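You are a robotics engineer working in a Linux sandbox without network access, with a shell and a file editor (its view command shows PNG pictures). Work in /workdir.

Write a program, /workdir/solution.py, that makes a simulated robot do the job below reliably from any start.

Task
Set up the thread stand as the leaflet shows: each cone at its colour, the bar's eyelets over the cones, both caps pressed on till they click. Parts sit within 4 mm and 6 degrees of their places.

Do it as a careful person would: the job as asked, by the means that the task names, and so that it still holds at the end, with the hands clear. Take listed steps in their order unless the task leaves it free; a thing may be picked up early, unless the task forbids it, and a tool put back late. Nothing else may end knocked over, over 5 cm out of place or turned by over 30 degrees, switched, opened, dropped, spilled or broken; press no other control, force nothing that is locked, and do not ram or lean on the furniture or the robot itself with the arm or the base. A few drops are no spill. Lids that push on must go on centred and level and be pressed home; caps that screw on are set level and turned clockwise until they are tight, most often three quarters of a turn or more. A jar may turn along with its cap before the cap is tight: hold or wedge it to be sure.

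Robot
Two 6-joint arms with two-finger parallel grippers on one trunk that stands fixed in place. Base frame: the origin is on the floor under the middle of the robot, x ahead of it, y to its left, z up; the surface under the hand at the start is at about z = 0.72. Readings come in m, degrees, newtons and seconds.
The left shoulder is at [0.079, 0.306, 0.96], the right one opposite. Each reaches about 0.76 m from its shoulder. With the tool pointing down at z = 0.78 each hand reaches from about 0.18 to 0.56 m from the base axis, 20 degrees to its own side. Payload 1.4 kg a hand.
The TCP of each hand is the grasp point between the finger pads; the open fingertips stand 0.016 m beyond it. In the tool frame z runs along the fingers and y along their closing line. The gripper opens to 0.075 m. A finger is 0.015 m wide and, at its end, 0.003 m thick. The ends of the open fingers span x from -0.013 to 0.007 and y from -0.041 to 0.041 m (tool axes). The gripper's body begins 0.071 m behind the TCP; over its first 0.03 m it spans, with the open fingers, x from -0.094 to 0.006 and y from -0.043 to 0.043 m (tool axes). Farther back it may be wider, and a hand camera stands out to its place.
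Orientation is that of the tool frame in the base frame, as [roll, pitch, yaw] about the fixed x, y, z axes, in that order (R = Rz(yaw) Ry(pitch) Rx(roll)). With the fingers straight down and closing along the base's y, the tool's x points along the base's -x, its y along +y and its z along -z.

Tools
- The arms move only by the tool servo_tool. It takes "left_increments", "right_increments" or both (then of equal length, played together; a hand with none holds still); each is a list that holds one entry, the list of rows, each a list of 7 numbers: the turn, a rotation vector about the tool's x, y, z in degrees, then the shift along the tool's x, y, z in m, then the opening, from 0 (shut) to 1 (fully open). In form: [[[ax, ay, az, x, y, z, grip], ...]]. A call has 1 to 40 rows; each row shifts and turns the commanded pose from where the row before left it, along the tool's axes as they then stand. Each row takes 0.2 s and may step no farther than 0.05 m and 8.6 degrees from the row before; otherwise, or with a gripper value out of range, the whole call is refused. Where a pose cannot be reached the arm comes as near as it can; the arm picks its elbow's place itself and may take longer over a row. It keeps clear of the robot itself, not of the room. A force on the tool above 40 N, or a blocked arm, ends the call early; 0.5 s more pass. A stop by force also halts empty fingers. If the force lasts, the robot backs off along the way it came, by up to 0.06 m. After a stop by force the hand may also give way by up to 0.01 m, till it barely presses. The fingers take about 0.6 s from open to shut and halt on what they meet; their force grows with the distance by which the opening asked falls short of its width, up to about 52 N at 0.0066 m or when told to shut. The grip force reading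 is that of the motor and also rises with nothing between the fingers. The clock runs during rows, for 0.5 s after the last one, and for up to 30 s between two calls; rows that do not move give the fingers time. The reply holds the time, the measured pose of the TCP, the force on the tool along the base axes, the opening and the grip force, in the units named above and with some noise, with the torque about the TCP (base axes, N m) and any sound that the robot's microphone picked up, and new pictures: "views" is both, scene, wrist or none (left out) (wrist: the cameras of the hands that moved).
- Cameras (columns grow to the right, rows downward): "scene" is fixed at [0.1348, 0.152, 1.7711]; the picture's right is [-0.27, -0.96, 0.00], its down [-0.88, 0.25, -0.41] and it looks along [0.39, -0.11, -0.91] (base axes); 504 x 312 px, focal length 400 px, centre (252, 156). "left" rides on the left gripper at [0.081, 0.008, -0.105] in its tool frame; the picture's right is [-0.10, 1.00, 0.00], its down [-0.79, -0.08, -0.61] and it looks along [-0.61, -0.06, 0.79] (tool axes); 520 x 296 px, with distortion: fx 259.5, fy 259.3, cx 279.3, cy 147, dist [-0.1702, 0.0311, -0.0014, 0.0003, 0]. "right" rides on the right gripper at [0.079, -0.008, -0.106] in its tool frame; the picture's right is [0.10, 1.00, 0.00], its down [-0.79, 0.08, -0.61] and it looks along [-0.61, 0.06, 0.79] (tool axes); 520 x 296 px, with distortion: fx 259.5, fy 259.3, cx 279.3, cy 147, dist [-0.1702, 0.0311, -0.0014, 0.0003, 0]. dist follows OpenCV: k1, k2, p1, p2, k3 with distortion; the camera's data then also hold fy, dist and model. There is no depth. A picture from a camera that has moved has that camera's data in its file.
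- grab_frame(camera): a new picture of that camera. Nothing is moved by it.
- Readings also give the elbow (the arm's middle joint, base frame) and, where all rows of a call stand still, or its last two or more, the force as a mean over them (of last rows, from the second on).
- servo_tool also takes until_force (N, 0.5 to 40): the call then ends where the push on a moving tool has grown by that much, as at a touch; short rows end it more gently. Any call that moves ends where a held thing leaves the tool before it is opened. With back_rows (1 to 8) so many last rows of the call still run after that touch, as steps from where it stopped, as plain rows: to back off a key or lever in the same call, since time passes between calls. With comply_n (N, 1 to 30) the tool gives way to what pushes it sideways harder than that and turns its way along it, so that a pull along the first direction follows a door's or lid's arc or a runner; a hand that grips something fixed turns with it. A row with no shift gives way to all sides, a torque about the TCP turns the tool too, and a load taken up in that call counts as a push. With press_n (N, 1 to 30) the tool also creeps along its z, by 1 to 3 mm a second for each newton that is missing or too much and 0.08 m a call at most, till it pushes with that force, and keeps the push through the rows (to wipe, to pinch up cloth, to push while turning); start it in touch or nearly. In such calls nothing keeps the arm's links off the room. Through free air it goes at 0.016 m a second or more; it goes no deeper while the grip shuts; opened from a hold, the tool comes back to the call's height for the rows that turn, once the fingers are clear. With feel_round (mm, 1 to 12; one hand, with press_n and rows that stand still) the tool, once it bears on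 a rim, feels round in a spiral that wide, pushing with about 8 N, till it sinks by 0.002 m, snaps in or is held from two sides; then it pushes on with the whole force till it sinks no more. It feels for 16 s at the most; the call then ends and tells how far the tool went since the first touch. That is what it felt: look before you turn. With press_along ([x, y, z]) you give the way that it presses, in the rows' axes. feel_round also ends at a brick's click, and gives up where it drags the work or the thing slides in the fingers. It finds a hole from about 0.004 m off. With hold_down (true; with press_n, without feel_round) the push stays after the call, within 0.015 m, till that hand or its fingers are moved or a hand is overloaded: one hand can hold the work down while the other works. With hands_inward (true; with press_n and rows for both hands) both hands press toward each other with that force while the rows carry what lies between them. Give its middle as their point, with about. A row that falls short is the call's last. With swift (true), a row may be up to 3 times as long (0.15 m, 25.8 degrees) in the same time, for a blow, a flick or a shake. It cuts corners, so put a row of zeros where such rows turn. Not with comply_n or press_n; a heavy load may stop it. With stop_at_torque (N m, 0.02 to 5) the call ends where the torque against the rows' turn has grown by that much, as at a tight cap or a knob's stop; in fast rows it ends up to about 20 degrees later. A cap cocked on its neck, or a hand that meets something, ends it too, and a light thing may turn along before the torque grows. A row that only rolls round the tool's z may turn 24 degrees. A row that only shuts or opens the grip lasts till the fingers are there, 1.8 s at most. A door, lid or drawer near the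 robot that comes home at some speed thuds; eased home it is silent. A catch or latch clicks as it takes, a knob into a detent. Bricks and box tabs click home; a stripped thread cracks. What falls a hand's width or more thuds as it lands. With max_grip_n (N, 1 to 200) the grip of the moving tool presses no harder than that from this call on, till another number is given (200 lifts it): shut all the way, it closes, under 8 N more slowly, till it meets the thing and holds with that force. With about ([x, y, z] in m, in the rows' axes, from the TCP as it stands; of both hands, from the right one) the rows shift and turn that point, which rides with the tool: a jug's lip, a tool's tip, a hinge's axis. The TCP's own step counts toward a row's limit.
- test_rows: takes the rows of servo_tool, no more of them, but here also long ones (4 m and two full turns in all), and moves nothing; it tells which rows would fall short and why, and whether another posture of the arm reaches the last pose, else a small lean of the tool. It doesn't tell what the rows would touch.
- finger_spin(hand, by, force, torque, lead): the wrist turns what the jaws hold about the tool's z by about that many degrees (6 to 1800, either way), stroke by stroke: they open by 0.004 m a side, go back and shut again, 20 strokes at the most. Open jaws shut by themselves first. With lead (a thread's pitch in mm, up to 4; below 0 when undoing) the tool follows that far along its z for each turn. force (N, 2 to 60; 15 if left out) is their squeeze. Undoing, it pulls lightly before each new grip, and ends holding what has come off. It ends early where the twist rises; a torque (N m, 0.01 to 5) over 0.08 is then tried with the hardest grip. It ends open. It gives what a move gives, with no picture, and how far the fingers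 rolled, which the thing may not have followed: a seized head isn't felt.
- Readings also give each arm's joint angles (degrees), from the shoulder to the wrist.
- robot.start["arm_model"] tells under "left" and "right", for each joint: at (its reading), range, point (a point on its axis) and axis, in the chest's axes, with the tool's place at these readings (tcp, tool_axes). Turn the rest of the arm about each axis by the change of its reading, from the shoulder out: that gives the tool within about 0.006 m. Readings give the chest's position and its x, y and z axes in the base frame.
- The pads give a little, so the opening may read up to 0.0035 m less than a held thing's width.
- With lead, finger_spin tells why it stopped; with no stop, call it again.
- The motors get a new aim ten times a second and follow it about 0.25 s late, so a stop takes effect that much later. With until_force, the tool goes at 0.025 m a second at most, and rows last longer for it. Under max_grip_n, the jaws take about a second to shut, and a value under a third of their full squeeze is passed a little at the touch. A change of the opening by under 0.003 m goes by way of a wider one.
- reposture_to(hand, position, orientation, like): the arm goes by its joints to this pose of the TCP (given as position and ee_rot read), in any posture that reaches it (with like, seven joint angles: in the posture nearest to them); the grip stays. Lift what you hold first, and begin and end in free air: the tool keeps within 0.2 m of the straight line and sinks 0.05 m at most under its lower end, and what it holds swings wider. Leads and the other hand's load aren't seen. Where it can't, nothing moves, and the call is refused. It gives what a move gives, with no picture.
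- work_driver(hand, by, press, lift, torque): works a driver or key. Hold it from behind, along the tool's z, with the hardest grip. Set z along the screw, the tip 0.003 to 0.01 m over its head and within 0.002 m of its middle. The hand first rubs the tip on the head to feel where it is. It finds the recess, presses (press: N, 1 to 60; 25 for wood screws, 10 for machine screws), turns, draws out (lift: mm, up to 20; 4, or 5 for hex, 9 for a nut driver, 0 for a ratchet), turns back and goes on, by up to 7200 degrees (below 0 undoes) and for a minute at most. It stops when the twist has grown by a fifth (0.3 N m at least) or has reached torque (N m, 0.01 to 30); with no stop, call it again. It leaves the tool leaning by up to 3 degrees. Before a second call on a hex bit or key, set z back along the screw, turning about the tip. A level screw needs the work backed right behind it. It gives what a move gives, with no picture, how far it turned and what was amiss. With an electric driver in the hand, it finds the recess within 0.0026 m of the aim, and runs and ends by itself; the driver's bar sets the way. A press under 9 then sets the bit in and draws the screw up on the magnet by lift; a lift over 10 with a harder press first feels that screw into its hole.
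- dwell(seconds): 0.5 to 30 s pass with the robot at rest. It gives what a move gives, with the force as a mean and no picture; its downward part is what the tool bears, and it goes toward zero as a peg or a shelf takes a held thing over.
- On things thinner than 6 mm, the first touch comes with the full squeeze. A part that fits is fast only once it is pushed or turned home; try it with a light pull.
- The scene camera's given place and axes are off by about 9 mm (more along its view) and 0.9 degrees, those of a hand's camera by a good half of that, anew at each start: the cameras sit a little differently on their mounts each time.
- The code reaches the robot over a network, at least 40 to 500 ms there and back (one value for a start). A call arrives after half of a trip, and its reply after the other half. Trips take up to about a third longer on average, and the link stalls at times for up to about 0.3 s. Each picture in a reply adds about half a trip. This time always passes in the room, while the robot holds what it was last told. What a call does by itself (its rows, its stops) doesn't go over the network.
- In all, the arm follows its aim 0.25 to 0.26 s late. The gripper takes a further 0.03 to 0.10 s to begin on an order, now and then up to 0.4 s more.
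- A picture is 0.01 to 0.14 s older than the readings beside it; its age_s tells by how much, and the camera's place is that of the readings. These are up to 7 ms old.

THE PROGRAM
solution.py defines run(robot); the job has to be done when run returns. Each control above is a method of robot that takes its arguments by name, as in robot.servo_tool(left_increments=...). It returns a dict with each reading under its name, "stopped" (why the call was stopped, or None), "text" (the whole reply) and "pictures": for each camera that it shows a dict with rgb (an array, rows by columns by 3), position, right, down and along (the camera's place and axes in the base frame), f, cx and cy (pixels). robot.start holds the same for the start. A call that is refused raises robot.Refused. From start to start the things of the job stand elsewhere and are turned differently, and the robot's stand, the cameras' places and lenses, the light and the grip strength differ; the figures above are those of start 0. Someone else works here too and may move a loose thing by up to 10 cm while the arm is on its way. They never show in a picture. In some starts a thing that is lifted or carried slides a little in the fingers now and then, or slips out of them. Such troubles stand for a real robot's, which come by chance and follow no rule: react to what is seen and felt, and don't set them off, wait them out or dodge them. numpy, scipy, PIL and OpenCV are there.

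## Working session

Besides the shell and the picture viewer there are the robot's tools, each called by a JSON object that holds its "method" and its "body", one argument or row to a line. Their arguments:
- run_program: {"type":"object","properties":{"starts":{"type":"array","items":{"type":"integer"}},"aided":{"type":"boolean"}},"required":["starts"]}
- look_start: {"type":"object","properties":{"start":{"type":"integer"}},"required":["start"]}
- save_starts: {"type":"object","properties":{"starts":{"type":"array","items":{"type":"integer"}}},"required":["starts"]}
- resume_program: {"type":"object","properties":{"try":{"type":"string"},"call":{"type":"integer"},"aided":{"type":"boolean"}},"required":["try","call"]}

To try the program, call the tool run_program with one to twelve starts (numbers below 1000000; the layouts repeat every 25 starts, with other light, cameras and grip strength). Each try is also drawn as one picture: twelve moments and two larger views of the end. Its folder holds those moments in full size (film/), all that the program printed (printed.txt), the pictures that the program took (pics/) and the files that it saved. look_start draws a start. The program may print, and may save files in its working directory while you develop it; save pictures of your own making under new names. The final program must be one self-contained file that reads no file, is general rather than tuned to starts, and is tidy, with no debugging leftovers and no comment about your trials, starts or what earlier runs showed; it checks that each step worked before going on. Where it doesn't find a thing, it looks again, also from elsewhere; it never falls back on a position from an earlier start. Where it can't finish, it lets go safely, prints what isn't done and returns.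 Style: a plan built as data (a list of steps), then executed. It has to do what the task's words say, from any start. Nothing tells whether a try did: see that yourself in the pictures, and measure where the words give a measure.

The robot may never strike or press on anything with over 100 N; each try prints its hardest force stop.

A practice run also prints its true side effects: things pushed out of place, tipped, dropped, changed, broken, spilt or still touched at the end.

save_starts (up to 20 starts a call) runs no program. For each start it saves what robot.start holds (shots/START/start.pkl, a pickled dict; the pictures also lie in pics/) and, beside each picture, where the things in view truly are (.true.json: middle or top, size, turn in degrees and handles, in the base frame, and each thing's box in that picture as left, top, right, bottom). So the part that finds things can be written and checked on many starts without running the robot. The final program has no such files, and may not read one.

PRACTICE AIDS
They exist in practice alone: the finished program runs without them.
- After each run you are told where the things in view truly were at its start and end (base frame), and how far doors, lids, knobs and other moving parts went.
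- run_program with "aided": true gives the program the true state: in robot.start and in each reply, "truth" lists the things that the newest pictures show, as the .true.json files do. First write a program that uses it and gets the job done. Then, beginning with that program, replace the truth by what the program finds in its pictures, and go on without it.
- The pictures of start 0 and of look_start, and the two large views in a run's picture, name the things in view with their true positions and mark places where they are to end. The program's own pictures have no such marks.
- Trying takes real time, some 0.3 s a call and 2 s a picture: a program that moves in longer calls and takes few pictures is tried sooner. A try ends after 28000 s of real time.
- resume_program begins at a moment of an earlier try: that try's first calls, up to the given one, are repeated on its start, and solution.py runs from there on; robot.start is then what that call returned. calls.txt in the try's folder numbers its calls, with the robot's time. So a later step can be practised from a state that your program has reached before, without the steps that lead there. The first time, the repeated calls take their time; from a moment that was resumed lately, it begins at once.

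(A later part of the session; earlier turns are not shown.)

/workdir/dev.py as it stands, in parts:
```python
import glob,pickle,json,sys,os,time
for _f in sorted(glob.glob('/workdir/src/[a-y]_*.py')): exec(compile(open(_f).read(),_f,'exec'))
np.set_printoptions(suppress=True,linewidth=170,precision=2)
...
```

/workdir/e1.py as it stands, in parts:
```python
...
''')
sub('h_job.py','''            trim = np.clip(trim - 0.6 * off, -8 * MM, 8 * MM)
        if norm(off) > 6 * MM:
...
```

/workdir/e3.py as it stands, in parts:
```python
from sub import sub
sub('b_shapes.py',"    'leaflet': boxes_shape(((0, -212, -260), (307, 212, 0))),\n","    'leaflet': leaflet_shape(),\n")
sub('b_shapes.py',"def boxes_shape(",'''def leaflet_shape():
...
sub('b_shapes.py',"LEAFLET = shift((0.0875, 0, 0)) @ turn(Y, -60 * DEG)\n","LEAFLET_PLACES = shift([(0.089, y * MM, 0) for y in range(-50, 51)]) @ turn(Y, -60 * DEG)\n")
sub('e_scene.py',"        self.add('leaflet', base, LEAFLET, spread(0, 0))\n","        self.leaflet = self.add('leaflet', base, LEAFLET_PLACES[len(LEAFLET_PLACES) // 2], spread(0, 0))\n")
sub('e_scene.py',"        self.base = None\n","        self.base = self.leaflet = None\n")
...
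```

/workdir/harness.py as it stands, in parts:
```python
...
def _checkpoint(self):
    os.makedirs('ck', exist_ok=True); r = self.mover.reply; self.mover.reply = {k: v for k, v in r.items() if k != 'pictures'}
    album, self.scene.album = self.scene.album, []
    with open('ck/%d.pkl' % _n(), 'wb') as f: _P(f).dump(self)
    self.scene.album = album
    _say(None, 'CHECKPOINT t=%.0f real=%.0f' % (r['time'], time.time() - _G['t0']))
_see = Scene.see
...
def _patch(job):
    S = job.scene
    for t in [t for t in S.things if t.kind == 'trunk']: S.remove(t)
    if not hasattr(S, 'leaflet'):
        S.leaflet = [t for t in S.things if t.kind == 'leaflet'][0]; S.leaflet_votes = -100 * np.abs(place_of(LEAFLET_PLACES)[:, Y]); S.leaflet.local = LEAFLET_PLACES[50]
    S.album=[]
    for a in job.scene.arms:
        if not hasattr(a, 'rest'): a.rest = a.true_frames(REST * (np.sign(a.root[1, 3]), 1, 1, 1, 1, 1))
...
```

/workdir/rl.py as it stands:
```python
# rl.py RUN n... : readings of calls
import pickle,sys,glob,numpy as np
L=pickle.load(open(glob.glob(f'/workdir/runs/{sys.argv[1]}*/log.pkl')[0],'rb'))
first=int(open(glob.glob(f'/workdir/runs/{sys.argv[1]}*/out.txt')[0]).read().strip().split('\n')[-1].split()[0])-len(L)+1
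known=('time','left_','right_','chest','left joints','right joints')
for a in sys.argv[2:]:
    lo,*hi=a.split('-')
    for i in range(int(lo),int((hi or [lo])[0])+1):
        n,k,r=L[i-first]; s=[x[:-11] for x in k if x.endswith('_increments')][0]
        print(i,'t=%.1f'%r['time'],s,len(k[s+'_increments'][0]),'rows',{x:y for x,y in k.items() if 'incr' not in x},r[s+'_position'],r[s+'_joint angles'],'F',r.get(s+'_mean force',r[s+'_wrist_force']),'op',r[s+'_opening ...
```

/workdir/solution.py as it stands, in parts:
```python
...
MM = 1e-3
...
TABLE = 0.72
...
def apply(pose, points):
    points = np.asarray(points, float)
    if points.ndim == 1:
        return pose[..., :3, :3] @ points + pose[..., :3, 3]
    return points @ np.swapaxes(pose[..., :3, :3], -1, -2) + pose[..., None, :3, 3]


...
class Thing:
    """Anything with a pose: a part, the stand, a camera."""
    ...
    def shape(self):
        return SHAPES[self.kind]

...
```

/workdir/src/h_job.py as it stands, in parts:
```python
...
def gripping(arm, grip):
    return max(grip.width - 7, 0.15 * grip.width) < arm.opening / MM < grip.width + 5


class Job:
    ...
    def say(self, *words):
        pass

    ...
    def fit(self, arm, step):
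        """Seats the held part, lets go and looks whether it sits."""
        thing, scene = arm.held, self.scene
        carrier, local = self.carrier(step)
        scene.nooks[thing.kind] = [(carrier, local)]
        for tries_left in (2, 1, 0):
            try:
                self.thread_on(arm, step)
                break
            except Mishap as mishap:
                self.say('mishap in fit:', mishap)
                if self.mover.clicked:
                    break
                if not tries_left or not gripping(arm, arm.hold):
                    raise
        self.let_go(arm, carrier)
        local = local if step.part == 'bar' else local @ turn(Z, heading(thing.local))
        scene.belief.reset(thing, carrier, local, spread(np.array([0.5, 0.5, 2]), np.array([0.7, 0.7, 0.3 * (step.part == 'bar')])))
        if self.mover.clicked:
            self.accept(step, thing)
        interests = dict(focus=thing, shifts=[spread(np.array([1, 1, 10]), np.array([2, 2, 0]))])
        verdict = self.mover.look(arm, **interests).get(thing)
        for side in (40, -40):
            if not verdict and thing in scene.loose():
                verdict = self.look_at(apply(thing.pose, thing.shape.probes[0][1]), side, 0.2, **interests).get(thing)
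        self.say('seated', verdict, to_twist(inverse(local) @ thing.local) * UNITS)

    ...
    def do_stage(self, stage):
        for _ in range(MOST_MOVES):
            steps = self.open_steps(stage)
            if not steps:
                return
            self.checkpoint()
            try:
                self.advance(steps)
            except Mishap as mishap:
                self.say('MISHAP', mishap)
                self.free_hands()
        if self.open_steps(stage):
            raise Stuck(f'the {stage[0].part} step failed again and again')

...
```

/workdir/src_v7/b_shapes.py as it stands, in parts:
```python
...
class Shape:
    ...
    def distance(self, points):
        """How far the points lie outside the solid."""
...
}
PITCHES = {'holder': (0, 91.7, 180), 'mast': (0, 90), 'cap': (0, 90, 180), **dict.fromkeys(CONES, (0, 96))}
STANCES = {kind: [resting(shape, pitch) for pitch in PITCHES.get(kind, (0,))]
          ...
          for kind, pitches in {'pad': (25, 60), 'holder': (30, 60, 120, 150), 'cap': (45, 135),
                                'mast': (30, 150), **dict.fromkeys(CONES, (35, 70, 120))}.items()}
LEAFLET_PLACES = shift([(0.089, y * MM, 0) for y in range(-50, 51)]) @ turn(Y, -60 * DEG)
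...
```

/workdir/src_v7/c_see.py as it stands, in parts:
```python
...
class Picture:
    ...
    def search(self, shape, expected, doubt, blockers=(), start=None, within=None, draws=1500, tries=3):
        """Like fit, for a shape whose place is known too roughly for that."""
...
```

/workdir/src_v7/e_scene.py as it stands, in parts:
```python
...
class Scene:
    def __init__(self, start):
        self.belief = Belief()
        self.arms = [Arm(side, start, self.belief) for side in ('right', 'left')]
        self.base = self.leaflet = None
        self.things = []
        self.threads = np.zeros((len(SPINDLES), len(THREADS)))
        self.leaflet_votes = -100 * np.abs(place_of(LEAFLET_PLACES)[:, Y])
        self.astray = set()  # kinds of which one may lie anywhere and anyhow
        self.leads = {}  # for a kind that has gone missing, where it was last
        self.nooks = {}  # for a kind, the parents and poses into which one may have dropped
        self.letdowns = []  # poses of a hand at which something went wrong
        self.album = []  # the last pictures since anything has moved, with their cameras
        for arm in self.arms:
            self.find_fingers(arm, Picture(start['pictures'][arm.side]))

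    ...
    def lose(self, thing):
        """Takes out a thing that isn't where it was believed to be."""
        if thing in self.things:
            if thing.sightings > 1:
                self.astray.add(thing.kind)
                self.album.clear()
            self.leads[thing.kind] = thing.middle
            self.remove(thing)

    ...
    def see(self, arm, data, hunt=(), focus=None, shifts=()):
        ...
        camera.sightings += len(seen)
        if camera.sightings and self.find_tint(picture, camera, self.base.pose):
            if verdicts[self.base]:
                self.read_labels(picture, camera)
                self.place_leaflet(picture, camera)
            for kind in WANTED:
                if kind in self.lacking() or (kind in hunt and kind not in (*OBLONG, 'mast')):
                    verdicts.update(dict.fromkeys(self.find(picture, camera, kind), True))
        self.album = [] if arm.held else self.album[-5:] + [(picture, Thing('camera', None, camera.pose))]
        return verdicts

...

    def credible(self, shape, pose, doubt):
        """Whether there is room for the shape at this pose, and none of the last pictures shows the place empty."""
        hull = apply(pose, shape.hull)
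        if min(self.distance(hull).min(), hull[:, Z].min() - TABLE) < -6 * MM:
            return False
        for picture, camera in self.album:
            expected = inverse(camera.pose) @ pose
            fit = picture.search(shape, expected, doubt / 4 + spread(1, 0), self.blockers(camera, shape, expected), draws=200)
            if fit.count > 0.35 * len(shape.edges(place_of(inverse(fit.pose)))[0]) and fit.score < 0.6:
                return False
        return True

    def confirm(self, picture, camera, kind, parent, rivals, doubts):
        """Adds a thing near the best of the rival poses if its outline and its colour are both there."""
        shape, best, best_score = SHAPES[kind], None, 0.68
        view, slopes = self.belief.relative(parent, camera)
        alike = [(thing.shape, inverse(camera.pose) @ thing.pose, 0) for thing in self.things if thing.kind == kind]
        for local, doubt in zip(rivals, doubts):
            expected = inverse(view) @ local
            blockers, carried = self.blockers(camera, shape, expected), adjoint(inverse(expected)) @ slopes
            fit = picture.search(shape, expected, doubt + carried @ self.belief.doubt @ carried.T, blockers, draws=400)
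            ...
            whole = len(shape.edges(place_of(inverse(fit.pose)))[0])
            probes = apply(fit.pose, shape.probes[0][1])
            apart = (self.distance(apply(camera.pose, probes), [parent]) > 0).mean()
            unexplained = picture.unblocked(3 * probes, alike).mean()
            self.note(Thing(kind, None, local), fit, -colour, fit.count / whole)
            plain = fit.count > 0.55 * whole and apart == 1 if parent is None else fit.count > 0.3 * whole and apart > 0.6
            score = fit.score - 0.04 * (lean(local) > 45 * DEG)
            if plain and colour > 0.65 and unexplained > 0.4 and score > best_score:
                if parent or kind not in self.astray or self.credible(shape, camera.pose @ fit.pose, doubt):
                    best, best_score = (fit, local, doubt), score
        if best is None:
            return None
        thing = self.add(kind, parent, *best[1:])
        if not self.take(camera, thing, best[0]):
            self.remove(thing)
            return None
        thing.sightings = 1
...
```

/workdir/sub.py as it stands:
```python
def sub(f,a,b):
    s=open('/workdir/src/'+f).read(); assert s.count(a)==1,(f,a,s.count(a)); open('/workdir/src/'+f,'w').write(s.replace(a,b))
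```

```bash
cd /workdir; grep -l "left the tool\|slipped\|not where" runs/*/out.txt | tr '\n' ' '; echo; grep -n -B8 -A3 "left the tool" runs/014_start29/out.txt | cut -c1-200 | head -40; grep "not where\|slipped" runs/01[5-9]*/out.txt runs/02[0-4]*/out.txt | cut -c1-150; python -m pyflakes --version; python -m pycodestyle --version; cat src/c_see.py
```

```text
runs/014_start29/out.txt runs/016_start38/out.txt runs/018_start1/out.txt runs/018_start4/out.txt runs/019_start37/out.txt runs/019_start41/out.txt runs/024_start28/out.txt runs/024_start45/out.txt runs/025_start100/out.txt runs/025_start101/out.txt runs/025_start102/out.txt runs/025_start103/out.txt runs/025_start104/out.txt runs/025_start105/out.txt runs/025_start106/out.txt runs/025_start107/out.txt runs/025_start108/out.txt runs/025_start109/out.txt runs/025_start110/out.txt runs/025_start111/out.txt runs/026_start109/out.txt 
180-165 held True [-4.29 -0.06  1.88  0.27  0.15 -0.12]
181-165 engage [ 1.84 -1.83 -9.17]
182-166 lower [ 2.21 -1.08  2.27]
183-168 seated True [-0.04 -0.22 -0.06 -0.07  0.01  0.  ]
184-168 CHECKPOINT t=563 real=818
185-168 == ('bar', 0) True right (-31, -37.5, 7.6) score 2.64 tilt 35 [ 0.42 -0.01  0.72] az 6 0
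186-171 grasp off [-0.68 -0.12  0.01]
187-172 opening 1.7
188:174 STOPPED stopped in row 10 (right hand): the held thing left the tool; the commanded pose is now the measured one
189-Traceback (most recent call last):
190-  File "solution.py", line 1866, in run
191-    job.work()
--
196-  File "solution.py", line 1796, in advance
197-    self.fit(choice.arm, step, choice.put)
198-    ~~~~~~~~^^^^^^^^^^^^^^^^^^^^^^^^^^^^^^
199-  File "solution.py", line 1749, in fit
200-    mover.travel(arm, raised(put, entry(step) + 0.018) @ inverse(thing.local))
201-    ~~~~~~~~~~~~^^^^^^^^^^^^^^^^^^^^^^^^^^^^^^^^^^^^^^^^^^^^^^^^^^^^^^^^^^^^^^
202-  File "solution.py", line 1306, in travel
203-    raise Mishap(stopped)
204:<run_path>.Mishap: stopped in row 10 (right hand): the held thing left the tool; the commanded pose is now the measured one
205-174 END real=839
runs/016_start38/out.txt:28 MISHAP the pad is not where it was
runs/018_start1/out.txt:18 MISHAP the pad is not where it was
runs/018_start1/out.txt:204 MISHAP the holder is not where it was
runs/018_start4/out.txt:18 MISHAP the pad is not where it was
runs/019_start37/out.txt:198 MISHAP the cap is not where it was
runs/019_start41/out.txt:38 MISHAP the pad is not where it was
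runs/024_start28/out.txt:51 MISHAP the pad is not where it was
runs/024_start45/out.txt:28 MISHAP the pad is not where it was

# ---------------------------------------------------------------- pictures

Fit = namedtuple('Fit', 'pose weight pull score count')
SWELL = 0.3  # pixels by which blur may move a whole outline out or in


def merit(fit):
    return (fit.score - 0.35) * fit.count


class Picture:
    """One picture of a hand camera. All points given to it are in the camera's own frame."""

    def __init__(self, data):
        self.rgb = data['rgb'].astype(np.float32)
        self.size = np.array(self.rgb.shape[1::-1])
        self.focal = np.array([data['f'], data.get('fy', data['f'])])
        self.centre = np.array([data['cx'], data['cy']])
        self.lens = np.array(data.get('dist', np.zeros(5)), float)
        self.masked = np.zeros(self.rgb.shape[:2], np.uint8)
        self.maps = {}
        self.tint = None

    def pixels(self, points):
        depth = np.maximum(points[..., 2], 1e-3)
        x, y = points[..., 0] / depth, points[..., 1] / depth
        k1, k2, p1, p2, k3 = self.lens
        r2 = x * x + y * y
        radial = 1 + r2 * (k1 + r2 * (k2 + r2 * k3))
        bent = np.stack([x * radial + 2 * p1 * x * y + p2 * (r2 + 2 * x * x),
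                         y * radial + 2 * p2 * x * y + p1 * (r2 + 2 * y * y)], -1)
        return np.clip(bent * self.focal + self.centre, -9999, 9999)

    def cells(self, pixels, border=3):
        """Rows and columns of the pixels, and which of them show the room."""
        ok = ((pixels > border) & (pixels < self.size - 1 - border)).all(-1)
        index = np.where(ok[..., None], pixels, 0).round().astype(int)
        return index[..., 1], index[..., 0], ok & (self.masked[index[..., 1], index[..., 0]] == 0)

    def mask_gripper(self, tool, opening):
        for corners in both_fingers(np.r_[FINGER, FINGER_ROOT], opening) + [PALM]:
            rim = np.concatenate([np.linspace(a, b, 5) for a, b in zip(corners, np.roll(corners, -1, 0))])
            cv2.fillPoly(self.masked, [self.pixels(apply(tool, rim * MM)).round().astype(np.int32)], 1)
        self.masked = cv2.dilate(self.masked, np.ones((5, 5), np.uint8))

    def outline(self, shape, pose, blockers=(), anywhere=False):
        """The shape's edge points that are in sight, with their pixels and their normals in the picture."""
        points, tangents = shape.edges(place_of(inverse(pose)))
        seen = apply(pose, points)
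        pixels = self.pixels(seen)
        ok = (seen[:, 2] > 0.02) & (self.cells(pixels)[2] | anywhere) & self.unblocked(seen, blockers)
        along = self.pixels(apply(pose, points[ok] + 1e-4 * tangents[ok])) - pixels[ok]
        return points[ok], pixels[ok], along[:, ::-1] * (-1, 1) / (norm(along, axis=1, keepdims=True) + 1e-12)

    @staticmethod
    def unblocked(points, blockers):
        free = np.ones(len(points), bool)
        for shape, pose, margin in blockers:
            back = inverse(pose)
            free &= ~shape.hides(place_of(back), apply(back, points), margin)
        return free

    def slopes(self, pose, points, normals):
        """How far the edge points move along their normals for a twist of the shape."""
        moved = self.pixels(apply(pose, points + 1e-5 * np.r_[np.zeros((1, 3)), np.eye(3)][:, None]))
        slope = ((moved[1:] - moved[0]) * normals).sum(2).T / 1e-5
        return np.c_[slope, np.cross(points, slope)]

    def steps_across(self, pixels, normals, reach):
        """The places and heights of the colour steps along each normal."""
        offsets = np.arange(-reach - 2, reach + 2.01, 0.5)
        grid = (pixels[:, None, None] + offsets[:, None, None] * normals[:, None, None]
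                + np.array([-1, 0, 1])[:, None] * (normals[:, ::-1] * (1, -1))[:, None, None])
        values = cv2.remap(self.rgb, grid.reshape(len(pixels), -1, 2).astype(np.float32), None,
                           cv2.INTER_CUBIC, borderMode=cv2.BORDER_REPLICATE)
        values = values.reshape(len(pixels), -1, 3, 3).mean(2)
        height = norm(values[:, 3:] - values[:, :-3], axis=2)
        before, here, after = height[:, :-2], height[:, 1:-1], height[:, 2:]
        peak = (here > before) & (here >= after)
        finer = 0.25 * (before - after) / np.minimum(before - 2 * here + after, -1e-6)
        return offsets[1:-4] + 0.75 + np.where(peak, finer, 0), np.where(peak, here, 0)

    def fit(self, shape, expected, doubt, blockers=(), start=None, slack=3.0):
        """Draws the shape's outline onto the picture's edges, from slack pixels off."""
        pose = expected if start is None else start
        for width in [w for w in (4.0, 2.5, 1.6) if w <= slack] + [1.1, 0.7]:
            points, pixels, normals = self.outline(shape, pose, blockers)
            if len(points) < 6:
                return Fit(pose, np.zeros((6, 6)), np.zeros(6), 0.0, 0)
            offsets, heights = self.steps_across(pixels, normals, np.ceil(2.5 * width))
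            strength = np.minimum(heights / 12, 1) ** 2 * np.sqrt(np.minimum(heights / 40, 1))
            slopes, home, step = self.slopes(pose, points, normals), to_twist(inverse(pose) @ expected), np.zeros(6)
            for _ in range(4):
                belief = strength * np.exp(-0.5 * ((offsets - (slopes @ step)[:, None]) / width) ** 2)
                total = belief.sum(1)
                trust = total / (total + 0.15)
                swelling = trust @ slopes / (trust.sum() + (width / SWELL) ** 2)
                weighted = (slopes - swelling).T * trust / width ** 2
                weight, pull = weighted @ slopes, weighted @ ((belief * offsets).sum(1) / (total + 1e-9))
                step = home + doubt @ np.linalg.solve(np.eye(6) + weight @ doubt, pull - weight @ home)
            pose = pose @ from_twist(step)
        return Fit(pose, weight, pull - weight @ step, trust.mean(), len(trust))

    def edge_map(self, blur):
        """For eight directions, how near each pixel lies to an edge across that direction."""
        if blur not in self.maps:
            smooth = cv2.GaussianBlur(self.rgb, (0, 0), 0.8)
            gx, gy = cv2.Sobel(smooth, cv2.CV_32F, 1, 0) / 8, cv2.Sobel(smooth, cv2.CV_32F, 0, 1) / 8
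            xx, xy, yy = (gx * gx).sum(2), (gx * gy).sum(2), (gy * gy).sum(2)
            strength = np.minimum(np.sqrt(xx + yy) / 10, 1) * (self.masked == 0)
            angle = 0.5 * np.arctan2(2 * xy, xx - yy)
            layers = [(strength * np.cos(angle - k * np.pi / 8) ** 8).astype(np.float32) for k in range(8)]
            self.maps[blur] = np.array([cv2.GaussianBlur(cv2.dilate(layer, np.ones((blur, blur), np.uint8)),
                                                         (0, 0), blur / 3) for layer in layers])
        return self.maps[blur]

    def edge_scores(self, shape, typical, poses, blur, blockers=()):
        """How well the outline, as it looks at a typical pose, meets edges at each of the poses."""
        points, _, normals = self.outline(shape, typical, blockers, anywhere=True)
        every = max(1, len(points) // 70)
        direction = np.round(bearing(normals[::every]) / (np.pi / 8)).astype(int) % 8
        rows, columns, ok = self.cells(self.pixels(apply(poses, points[::every])))
        return ((self.edge_map(blur)[direction, rows, columns] - 0.35) * ok).sum(1) / max(1, len(direction))

    def step_scores(self, shape, typical, poses, blockers):
        """Like edge_scores, for an outline between two plain areas; thin printed lines don't count."""
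        points, _, normals = self.outline(shape, typical, blockers)
        pixels, logs = self.pixels(apply(poses, points)), np.log(cv2.medianBlur(self.rgb, 5) + 6)
        sides = [self.cells(pixels + side * normals) for side in (-2, 2)]
        steps = norm(logs[sides[0][:2]] - logs[sides[1][:2]], axis=-1) * sides[0][2] * sides[1][2]
        return np.sqrt(np.minimum(steps, 0.4)).sum(-1)

    def search(self, shape, expected, doubt, blockers=(), start=None, within=None, draws=1500, tries=3):
        """Like fit, for a shape whose place is known too roughly for that."""
        start = expected if start is None else start
        steps = np.random.default_rng(0).multivariate_normal(np.zeros(6), doubt if within is None else within,
                                                             draws, method='eigh', check_valid='ignore')
        scores = self.edge_scores(shape, start, start @ from_twist(steps), 5, blockers)
        fits = [self.fit(shape, expected, doubt, blockers, start @ from_twist(steps[i]))
                for i in np.argsort(-scores)[:tries]]
        return max(fits, key=merit)

    def features(self):
        """Brightness and two hues for each pixel, as logarithms."""
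        if 'features' not in self.maps:
            logs = np.log(cv2.GaussianBlur(self.rgb, (0, 0), 0.7) + 6)
            self.maps['features'] = logs @ np.array([[1 / 3, 1, 0.5], [1 / 3, -1, 0.5], [1 / 3, 0, -1]], np.float32)
        return self.maps['features']

    def colour_map(self, colour):
        """How much each pixel looks like the colour, measured against the table's."""
        if colour not in self.maps:
            if colour == 'vivid':
                self.maps[colour] = np.max([self.colour_map(c) for c in THREADS], 0)
            else:
                middle, width = COLOURS[colour]
                off = np.maximum(np.abs(self.features() - self.tint - middle) / width - 1, 0)
                self.maps[colour] = np.exp(-2 * (off ** 2).sum(2))
        return self.maps[colour]

    def colour_scores(self, shape, poses, blockers=()):
        """The share of the shape's painted points that show their colour, and the share in sight."""
        scores, shares = [], []
        for colour, points in shape.probes:
            seen = apply(poses, points)
            rows, columns, ok = self.cells(self.pixels(seen))
            ok &= self.unblocked(seen.reshape(-1, 3), blockers).reshape(ok.shape)
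            scores.append((self.colour_map(colour)[rows, columns] * ok).sum(-1) / np.maximum(ok.sum(-1), 1))
            shares.append(ok.mean(-1))
        return np.mean(scores, 0), np.mean(shares, 0)
python3.13: No module named pyflakes
python3.13: No module named pycodestyle
```

```bash
cd /workdir; cat > t52.py <<'E'
import pickle,glob,re
for d in sorted(glob.glob('runs/0[12]*')):
    try: T=open(d+'/out.txt').read().strip().split('\n')
    except Exception: continue
    cur=None
    for l in T+['0 == x']:
        w=l.split()
        if len(w)<2 or not w[0].isdigit(): continue
        if w[1]=='==':
            if cur: print(d[5:],*cur)
            cur=[re.search(r'(right|left) \(.*?\)',l)[0],re.search(r'tilt \d+',l)[0]] if "'bar'" in l and 'tilt' in l else None
        elif cur is not None and w[1] in('opening','held','STOPPED','FORCED'): cur.append(re.sub(r'\s+',' ',l.split(' ',1)[1]).replace('held True','').replace('opening ','op')[:44])
        elif cur is not None and w[1]=='grasp': cur.append('z%s'%l[l.index('[')+1:l.index(']')].split()[2])
E
python t52.py | cut -c1-230; python rl.py 014_start29 171-174 | cut -c1-300
```

```text
013_start25 left (-31, 37.5, 7.6) tilt 30 z-0.31 z2.96 z2.39 z-0.78 op1.4  [ 0.34 -0.14 0.18 0.34 -0.23 -0.25]  [ 0.36 -0.04 0.02 0.48 -0.2 -0.33]  [ 0.41 -0.02 -0.08 0.53 -0.39 -0.38]
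014_start26 right (0, 0, 8.5) tilt 45 z0.92 op21.2  [-2.61 -0.07 0.18 -0.27 -0.08 0.04]  [-2.59 -0.08 0.15 -0.31 -0.31 0.1 ]
014_start29 right (-31, -37.5, 7.6) tilt 35 z0.01 op1.7 STOPPED stopped in row 10 (right hand): the 
016_start27 left (-31, 37.5, 7.6) tilt 30 z0.08 op1.7  [ 0.45 -0.12 -0.27 0.31 -0.66 -0.04]  [ 0.06 -0. -0.17 0.06 0.05 -0.05]
016_start38 left (0, 0, 8.5) tilt 25 z0.17 op21.0  [-0.07 0.46 -0.12 -0.18 -0.76 0.08]
016_start38 left (-31, 37.5, 7.6) tilt 35 z0.43 op1.6  [ 0.87 0.26 -0.4 0.81 -0.57 0.45]  [ 0.05 0.01 -0.15 0.08 0.15 -0.01]
017_start30 left (0, 0, 8.5) tilt 40 z-0.49 op20.9  [ 0.16 -0.94 0.1 -0.02 -0.36 -0.17]  [ 0.02 -0.05 -0.01 0.05 -0.04 0.01]
017_start32 left (-31, 37.5, 7.6) tilt 25 z0.57 op1.2999999999999998  [ 0.4 -0.1 -0.41 0.22 -0.28 -0.22]  [ 0.07 -0.04 0.31 -0.24 -0.32 0.01]
017_start33 right (0, 0, 8.5) tilt 45 z-0.39 op21.0  [ 0.21 1. 0.23 0.11 -0.94 -0.16]  [-0.03 -0.02 0.02 0.03 0.05 0. ]
017_start44 left (0, 0, 8.5) tilt 25 z-0.48 op20.799999999999997  [ 0.1 0.61 -0.14 0.02 -0.91 -0.07]
017_start44 left (-31, 37.5, 7.6) tilt 45 z0.76 op1.5  [-0.01 0.22 -0.64 0.9 -0.39 0.15]  [ 0.04 0.04 -0.17 0.12 0.11 0.08]
019_start29 right (-31, -37.5, 7.6) tilt 35 z1.36 z0.67 op1.4  [ 0.34 0.14 -0.13 -0.22 -0.2 0.19]  [ 0. -0.01 -0.07 -0.05 0.05 -0.02]
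019_start31 right (-31, -37.5, 7.6) tilt 30 z0.24 z-0.12 op1.5  [ 0.43 -0.01 -0.01 0.13 -0.43 -0.01]  [ 0.05 -0.02 -0.01 0.06 -0.13 0.07]
019_start35 right (0, 0, 8.5) tilt 45 z2.08 z0.19 op20.799999999999997  [ 0.11 0.08 0.37 0.06 -0.42 -0. ]  [-0.01 0.04 0.04 0.04 0.02 0.02]  [-0. 0. 0.03 0.05 0.01 -0. ]  [-0.01 0.02 -0.03 -0.01 -0.01 0.01]
019_start36 right (-31, -37.5, 7.6) tilt 30 z1.12 z0.18 op1.6  [ 0.65 -0.18 -0.23 -0.25 -0.58 -0.36]  [-0. -0.02 -0.03 -0.02 -0.17 0. ]
019_start37 left (-31, 37.5, 7.6) tilt 30 z0.17 op1.1  [ 0.28 -0.04 -0.15 0.25 -0.51 0.24]  [-0.02 -0.03 -0.14 0.09 0.08 0. ]
019_start40 left (0, 0, 8.5) tilt 25 z-0.33 op21.3  [ 0. 0.86 -0.05 -0.07 -0.96 -0.13]
019_start40 left (-31, 37.5, 7.6) tilt 30 z-0.08 z1.41 z0.63 z0.65 op1.7  [ 0.3 0.19 -1.18 1.4 -0.15 0.13]  [-0.03 0.07 -0.14 0.15 -0.08 0.05]
023_start34 left (-31, 37.5, 7.6) tilt 35 z0.28 op1.2999999999999998  [ 0.5 -0.1 -0.33 0.39 -0.49 -0.23]  [ 0.06 0. -0.11 0.08 -0.02 -0.01]
024_start28 right (0, 0, 8.5) tilt 45 z-0.2 op20.9  [ 0.25 0.52 0.62 0.27 -0.7 -0.27]  [ 0.05 0.02 0.08 0.04 -0.06 -0.03]  [ 0.01 0.01 0.03 0.02 -0.02 -0.01]  [ 0.03 0.03 -0.46 0.07 -0.04 -0.01]
024_start42 left (-31, 37.5, 7.6) tilt 30 z-0.01 op1.2999999999999998  [ 0.61 0.01 -0.76 1.13 -0.98 0.02]  [ 0.13 0.05 -0.3 0.16 0.05 -0.01]
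024_start43 left (-31, 37.5, 7.6) tilt 30 z1. z-0.21 op1.2999999999999998  [ 0.29 -0.32 -0.23 0.28 -0.5 -0.45]  [ 0.02 -0.01 -0.16 0.09 0.08 0.04]
024_start45 left (-31, 37.5, 7.6) tilt 30 z0.57 op1.5  [ 0.57 -0.01 -0.14 0.27 -0.73 0.18]  [ 0.06 0.01 -0.13 0.08 -0.05 -0.01]
024_start46 left (-31, 37.5, 7.6) tilt 30 z0.59 z-0.3 op1.7  [ 0.48 0.02 -0.17 0.41 -0.8 0.11]  [ 0.05 -0.02 -0.11 -0. 0.07 -0.01]
024_start47 left (0, 0, 8.5) tilt 45 z-0.32 op20.9  [-0.03 -1.41 0.81 -0.22 -0.33 -0.05]  [ 0. -0.08 0.09 -0. -0.04 0.01]
024_start48 left (0, 0, 8.5) tilt 48 z-0.3 op21.0  [ 0.15 -0.89 0.73 -0.1 -1.61 -0.02]  [0.01 0.02 0.04 0.04 0.03 0.02]
024_start49 right (0, 0, 8.5) tilt 25 z1.15 op21.0  [ 0.13 -0.26 0.07 0.01 -1.09 0.05]
024_start49 right (-31, -37.5, 7.6) tilt 25 z-0.55 op1.7  [ 0.93 -0.13 -0.42 -0.49 -0.41 0.02]  [ 0.07 0.01 -0.12 -0.06 0.02 -0.03]
024_start50 left (-31, 37.5, 7.6) tilt 30 z0.79 op1.6  [ 0.4 0.15 -1.04 0.87 -0.52 0.18]  [ 0.12 -0.02 -0.33 0.16 0.11 -0.03]
024_start59 left (-31, 37.5, 7.6) tilt 35 z0.08 z0.11 op1.5  [ 0.8 0.1 -0.16 0.74 -1.03 0.02]  [ 0.03 -0.06 -0.04 -0. 0.02 0. ]  [ 0.08 -0.02 -0.03 0.06 -0.12 -0.05]
024_start63 left (0, 0, 8.5) tilt 25 z0.29 z1.66 z-0.05 op20.9  [ 0.11 0.25 0.12 -0.03 -0.64 -0.02]
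024_start63 left (-31, 37.5, 7.6) tilt 35 z0.81 z-0.04 op1.4  [ 1.11 0.28 -0.17 0.52 -0.74 0.45]  [ 0.03 0.03 -0.09 0.08 -0.04 0.04]
024_start66 left (0, 0, 8.5) tilt 25 z-0.34 op20.9  [ 0.04 0.36 -0.06 0.02 -0.83 0.02]
024_start66 left (-31, 37.5, 7.6) tilt 30 z0.96 op1.6  [ 0.06 0.31 -0.7 0.88 -0.38 0.27]  [ 0.23 0.39 -1.68 2.5 -0.08 0.13]  [-0.04 -0.1 0.31 -0.32 -0.12 -0.06]
025_start101 right (0, 0, 8.5) tilt 45 z0.38 op21.0 FORCED DROP bar 0.98 [ 53.07 4.78 219.65]
025_start104 right (-31, -37.5, 7.6) tilt 35 z0.49 op1.4  [ 0.22 0.15 -0.39 -0.27 -0.85 0.23]  [ 0.03 -0.01 -0.19 -0.03 0.11 -0.01]
025_start109 left (-31, 37.5, 7.6) tilt 35 z0.12 op1.6  [ 0.25 -0.32 -0.49 0.53 -0.45 -0.4 ]  [ 0.12 -0.02 -0.18 0.08 0.06 -0.03]
171 t=577.0 right 12 rows {'views': 'none'} [0.3898, -0.0389, 0.7407] [43.4, 37.8, 0.0, 120.0, -8.5, 110.5, 31.2] F [-2.3, -2.2, 2.4] op 0.0226 0.0 []
172 t=578.3 right 2 rows {'max_grip_n': 200, 'views': 'none'} [0.3904, -0.0381, 0.741] [43.3, 37.9, 0.0, 119.8, -8.5, 110.2, 31.1] F [-3.8, -2.51, 2.63] op 0.0017 55.1 []
173 t=580.8 right 9 rows {'views': 'none'} [0.3904, -0.0405, 0.7693] [43.0, 32.7, 0.0, 119.6, -3.0, 109.9, 30.9] F [0.2, 0.6, -3.4] op 0.0017 54.8 []
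174 t=583.5 right 21 rows {'views': 'wrist'} [0.4113, -0.0331, 0.847] [41.8, 24.8, 0.0, 110.1, 13.3, 109.7, 30.7] F [2.1, 2.5, -0.8] op 0.0 42.6 ['stopped in row 10 (right hand): the held thing left the tool; the commanded pose is now the measured one']
```

```bash
cd /workdir; cat > e4.py <<'E'
from sub import sub
sub('e_scene.py',"        self.album = []  # the last pictures since anything has moved, with their cameras\n","")
sub('e_scene.py',"                self.album.clear()\n","")
sub('e_scene.py',"        self.album = [] if arm.held else self.album[-5:] + [(picture, Thing('camera', None, camera.pose))]\n","")
s=open('src/e_scene.py').read(); a=s.index("    def credible("); b=s.index("    def confirm(")
s=s[:a]+'''    def has_room(self, shape, pose):
        hull = apply(pose, shape.hull)
        return min(self.distance(hull).min(), hull[:, Z].min() - TABLE) > -6 * MM

'''+s[b:]
open('src/e_scene.py','w').write(s)
sub('e_scene.py',"self.credible(shape, camera.pose @ fit.pose, doubt)","self.has_room(shape, camera.pose @ fit.pose)")
sub('b_shapes.py',"""                                'mast': (30, 150), **dict.fromkeys""","""                                **dict.fromkeys""")
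sub('h_job.py',"""                self.say('MISHAP', mishap)
""","""                self.say('MISHAP', mishap)
                print(f'Trying again ({stage[0].part}): {mishap}.')
""")
sub('h_job.py',"""                self.say('mishap in fit:', mishap)
                if self.mover.clicked:
                    break
                if not tries_left or not gripping(arm, arm.hold):
                    raise
""","""                self.say('mishap in fit:', mishap)
                if self.mover.clicked:
                    break
                if not tries_left or not gripping(arm, arm.hold):
                    raise
                print(f'Trying again ({step.part}): {mishap}.')
""")
h=open('harness.py').read().replace("    album, self.scene.album = self.scene.album, []\n","").replace("    self.scene.album = album\n","").replace("    S.album=[]\n",""); open('harness.py','w').write(h)
E
python e4.py; cat > build.py <<'E'
# build.py [final] | [RUN CALL] [extra.py]
import glob,sys,re,ast,collections
s=''.join(open(f).read() for f in sorted(glob.glob('/workdir/src/[a-y]_*.py')))
a=sys.argv[1:]; extra=''.join(open(x).read() for x in a if x.endswith('.py')); a=[x for x in a if not x.endswith('.py')]
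if a!=['final']: s+=open('/workdir/harness.py').read()+'RESUME=%r\n'%((a[0],int(a[1])) if a else None,)+extra
else:
    s=re.sub(r'    def (say|checkpoint|note)\(self.*\):\n        pass\n\n','',s)
    s=re.sub(r'^ *(self\.(say|checkpoint|note)\(.*|before = thing\.local)\n','',s,flags=re.M)
    s=re.sub(r'UNITS = .*\n\n\n','',s)
    names=collections.Counter(re.findall(r'[A-Za-z_]\w*',s))
    print('used once:',[n for x in ast.walk(ast.parse(s)) for n in ([x.name] if isinstance(x,(ast.FunctionDef,ast.ClassDef)) else [x.id] if isinstance(x,ast.Name) and isinstance(x.ctx,ast.Store) else [x.attr] if isinstance(x,ast.Attribute) and isinstance(x.ctx,ast.Store) else []) if names[n]<2])
    for f in ast.walk(ast.parse(s)):
        if isinstance(f,ast.FunctionDef):
            st={x.id for x in ast.walk(f) if isinstance(x,ast.Name) and isinstance(x.ctx,ast.Store)}|{x.arg for x in f.args.args}
            un=st-{x.id for x in ast.walk(f) if isinstance(x,ast.Name) and isinstance(x.ctx,ast.Load)}-{'_','self'}
            if un: print('unused in',f.name,un)
    print('long:',[(i+1,len(l)) for i,l in enumerate(s.split('\n')) if len(l)>125])
open('/workdir/solution.py','w').write(s); compile(s,'s','exec')
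E
python build.py final; wc solution.py; grep -n "say\|checkpoint\|note(\|UNITS" solution.py
```

```text
used once: ['run']
long: [(1203, 127), (1369, 127), (1674, 131), (1681, 126), (2110, 132)]
  2225  13449 109603 solution.py
```

```bash
cd /workdir; awk 'length>120{print FILENAME":"FNR": "$0}' src/*.py | grep -v "self.say"
```

```text
src/d_belief.py:169:         q = np.radians(reply[self.side + '_joint angles'])[[0, 1, 3, 4, 5, 6]] + np.radians([0, 0, -13.77, 13.79, -90, 0])
src/d_belief.py:188:         bent = backward(inverse(self.root @ from_twist(self.errors[30:36])) @ pose @ inverse(from_twist(self.errors[36:])))
src/d_belief.py:223:         self.belief.fade(self.slots[24:30], keep, np.diag(DRIFT ** 2 + (2 * FLEX * norm(strain)) ** 2) * (1 - keep ** 2))
src/e_scene.py:101:         return Picture.unblocked(points - eye, [(shape, back @ pose, 0) for shape, pose, _ in self.blockers(arm.camera)])
src/e_scene.py:116:         slopes, share = picture.slopes(pose, points, normals), len(points) / len(shape.edges(place_of(inverse(pose)))[0])
src/e_scene.py:149:         """Takes in one picture, and looks for things that lack or are of the kinds to hunt. Returns track's verdicts."""
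src/e_scene.py:251:         """Poses in this stance at which the picture shows the kind's colour, their edge scores, and groups of like ones."""
src/e_scene.py:256:             rows, columns, ok = picture.cells(picture.pixels(apply(back, spots + apply(stance, points.mean(0))[2] * UP)))
src/e_scene.py:280:         found = [self.confirm(picture, camera, kind, parent, [local], [spread(np.array([1, 1, 2]), np.array([1, 1, 0.3]))])
src/e_scene.py:307:                 thing = self.confirm(picture, camera, kind, None, rivals, [on_table(shape, pose, 6, askew) for pose in rivals])
src/e_scene.py:333:             plain = fit.count > 0.55 * whole and apart == 1 if parent is None else fit.count > 0.3 * whole and apart > 0.6
src/e_scene.py:366:         """The least gap round the arm at these joints, with the load's points in its hand; alone, the other arm rests."""
src/f_move.py:79:             position, orientation, like = (self.reply[f'{arm.side}_{name}'] for name in ('position', 'ee_rot', 'joint angles'))
src/f_move.py:98:         lead, slack, last, commands = np.clip(arm.command - arm.q - sag(arm, arm.q), *(1.5 * arm.lead)), arm.slack, arm.q, []
src/f_move.py:109:                 arm.lead[side] += 0.15 * steady * np.clip(arm.command - arm.q - sag(arm, arm.q) - arm.lead[side], -DEG, DEG)
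src/g_plan.py:90:         gap[room > 0] = scene.clearance(arm, q[room > 0].reshape(-1, 6), opening, ignore, alone=True).reshape(-1, 4).min(1)
src/g_plan.py:133:             best.update(np.argsort(-room + 0.4 * stretch + dice.uniform(0, 0.03, len(room)))[:6 if len(yaws) == 1 else 22])
src/g_plan.py:145:     ways = [(arm, grip, hold_for(grip, TILTS)) for arm in scene.arms for grip in GRIPS[kind] + SNUG[kind] * (effort > 1)]
src/g_plan.py:170:     costs, picks = rate_holds(scene, arm, grip, hold_for(grip, TILTS), thing.pose[None], lift_height(scene, thing), [thing],
src/g_plan.py:204:             swept = np.concatenate([apply(hooks, bar.shape.hull), apply(drawn(thing.pose, azimuth, lengths), thing.shape.hull)], 1)
src/g_plan.py:211:             costs += rate_holds(scene, arm, grip, holds, hooks[[0, n]], 0.05, [bar], gape(grip), np.isfinite(costs))[0].sum(0)
src/g_plan.py:214:                 best = Move(costs[k], bar, arm, grip, holds[k], bar.pose, bar.pose, Stroke(thing, azimuth, dip, lengths[n]))
src/h_job.py:104:                                  np.cos(dip - 55 * DEG) * (1.5 + np.cos(azimuth - facing)) / (abs(away - distance) + 0.25))
src/h_job.py:206:             if norm(off[:2]) < (2.8 + 0.3 * attempt) * MM and -grip.leeway[0] < off[2] / MM < grip.leeway[1] + 0.2 * attempt:
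src/h_job.py:240:         belief.absorb(arm, thing, shift((0, -apply(local, point)[1], 0)) @ local, np.outer(slope, slope) / (0.5 * MM) ** 2)
src/h_job.py:303:             return raised(drawn(hooking(arm.hold, thing, azimuth, dip), azimuth, back), height) @ inverse(arm.held.local)
src/h_job.py:427:         scene.belief.reset(thing, carrier, local, spread(np.array([0.5, 0.5, 2]), np.array([0.7, 0.7, 0.3 * (step.part == 'bar')])))
src/h_job.py:538:             undone = [f'{step.part} {step.index + 1}' for stage in PLAN for step in stage if step[:2] not in self.seated]
```

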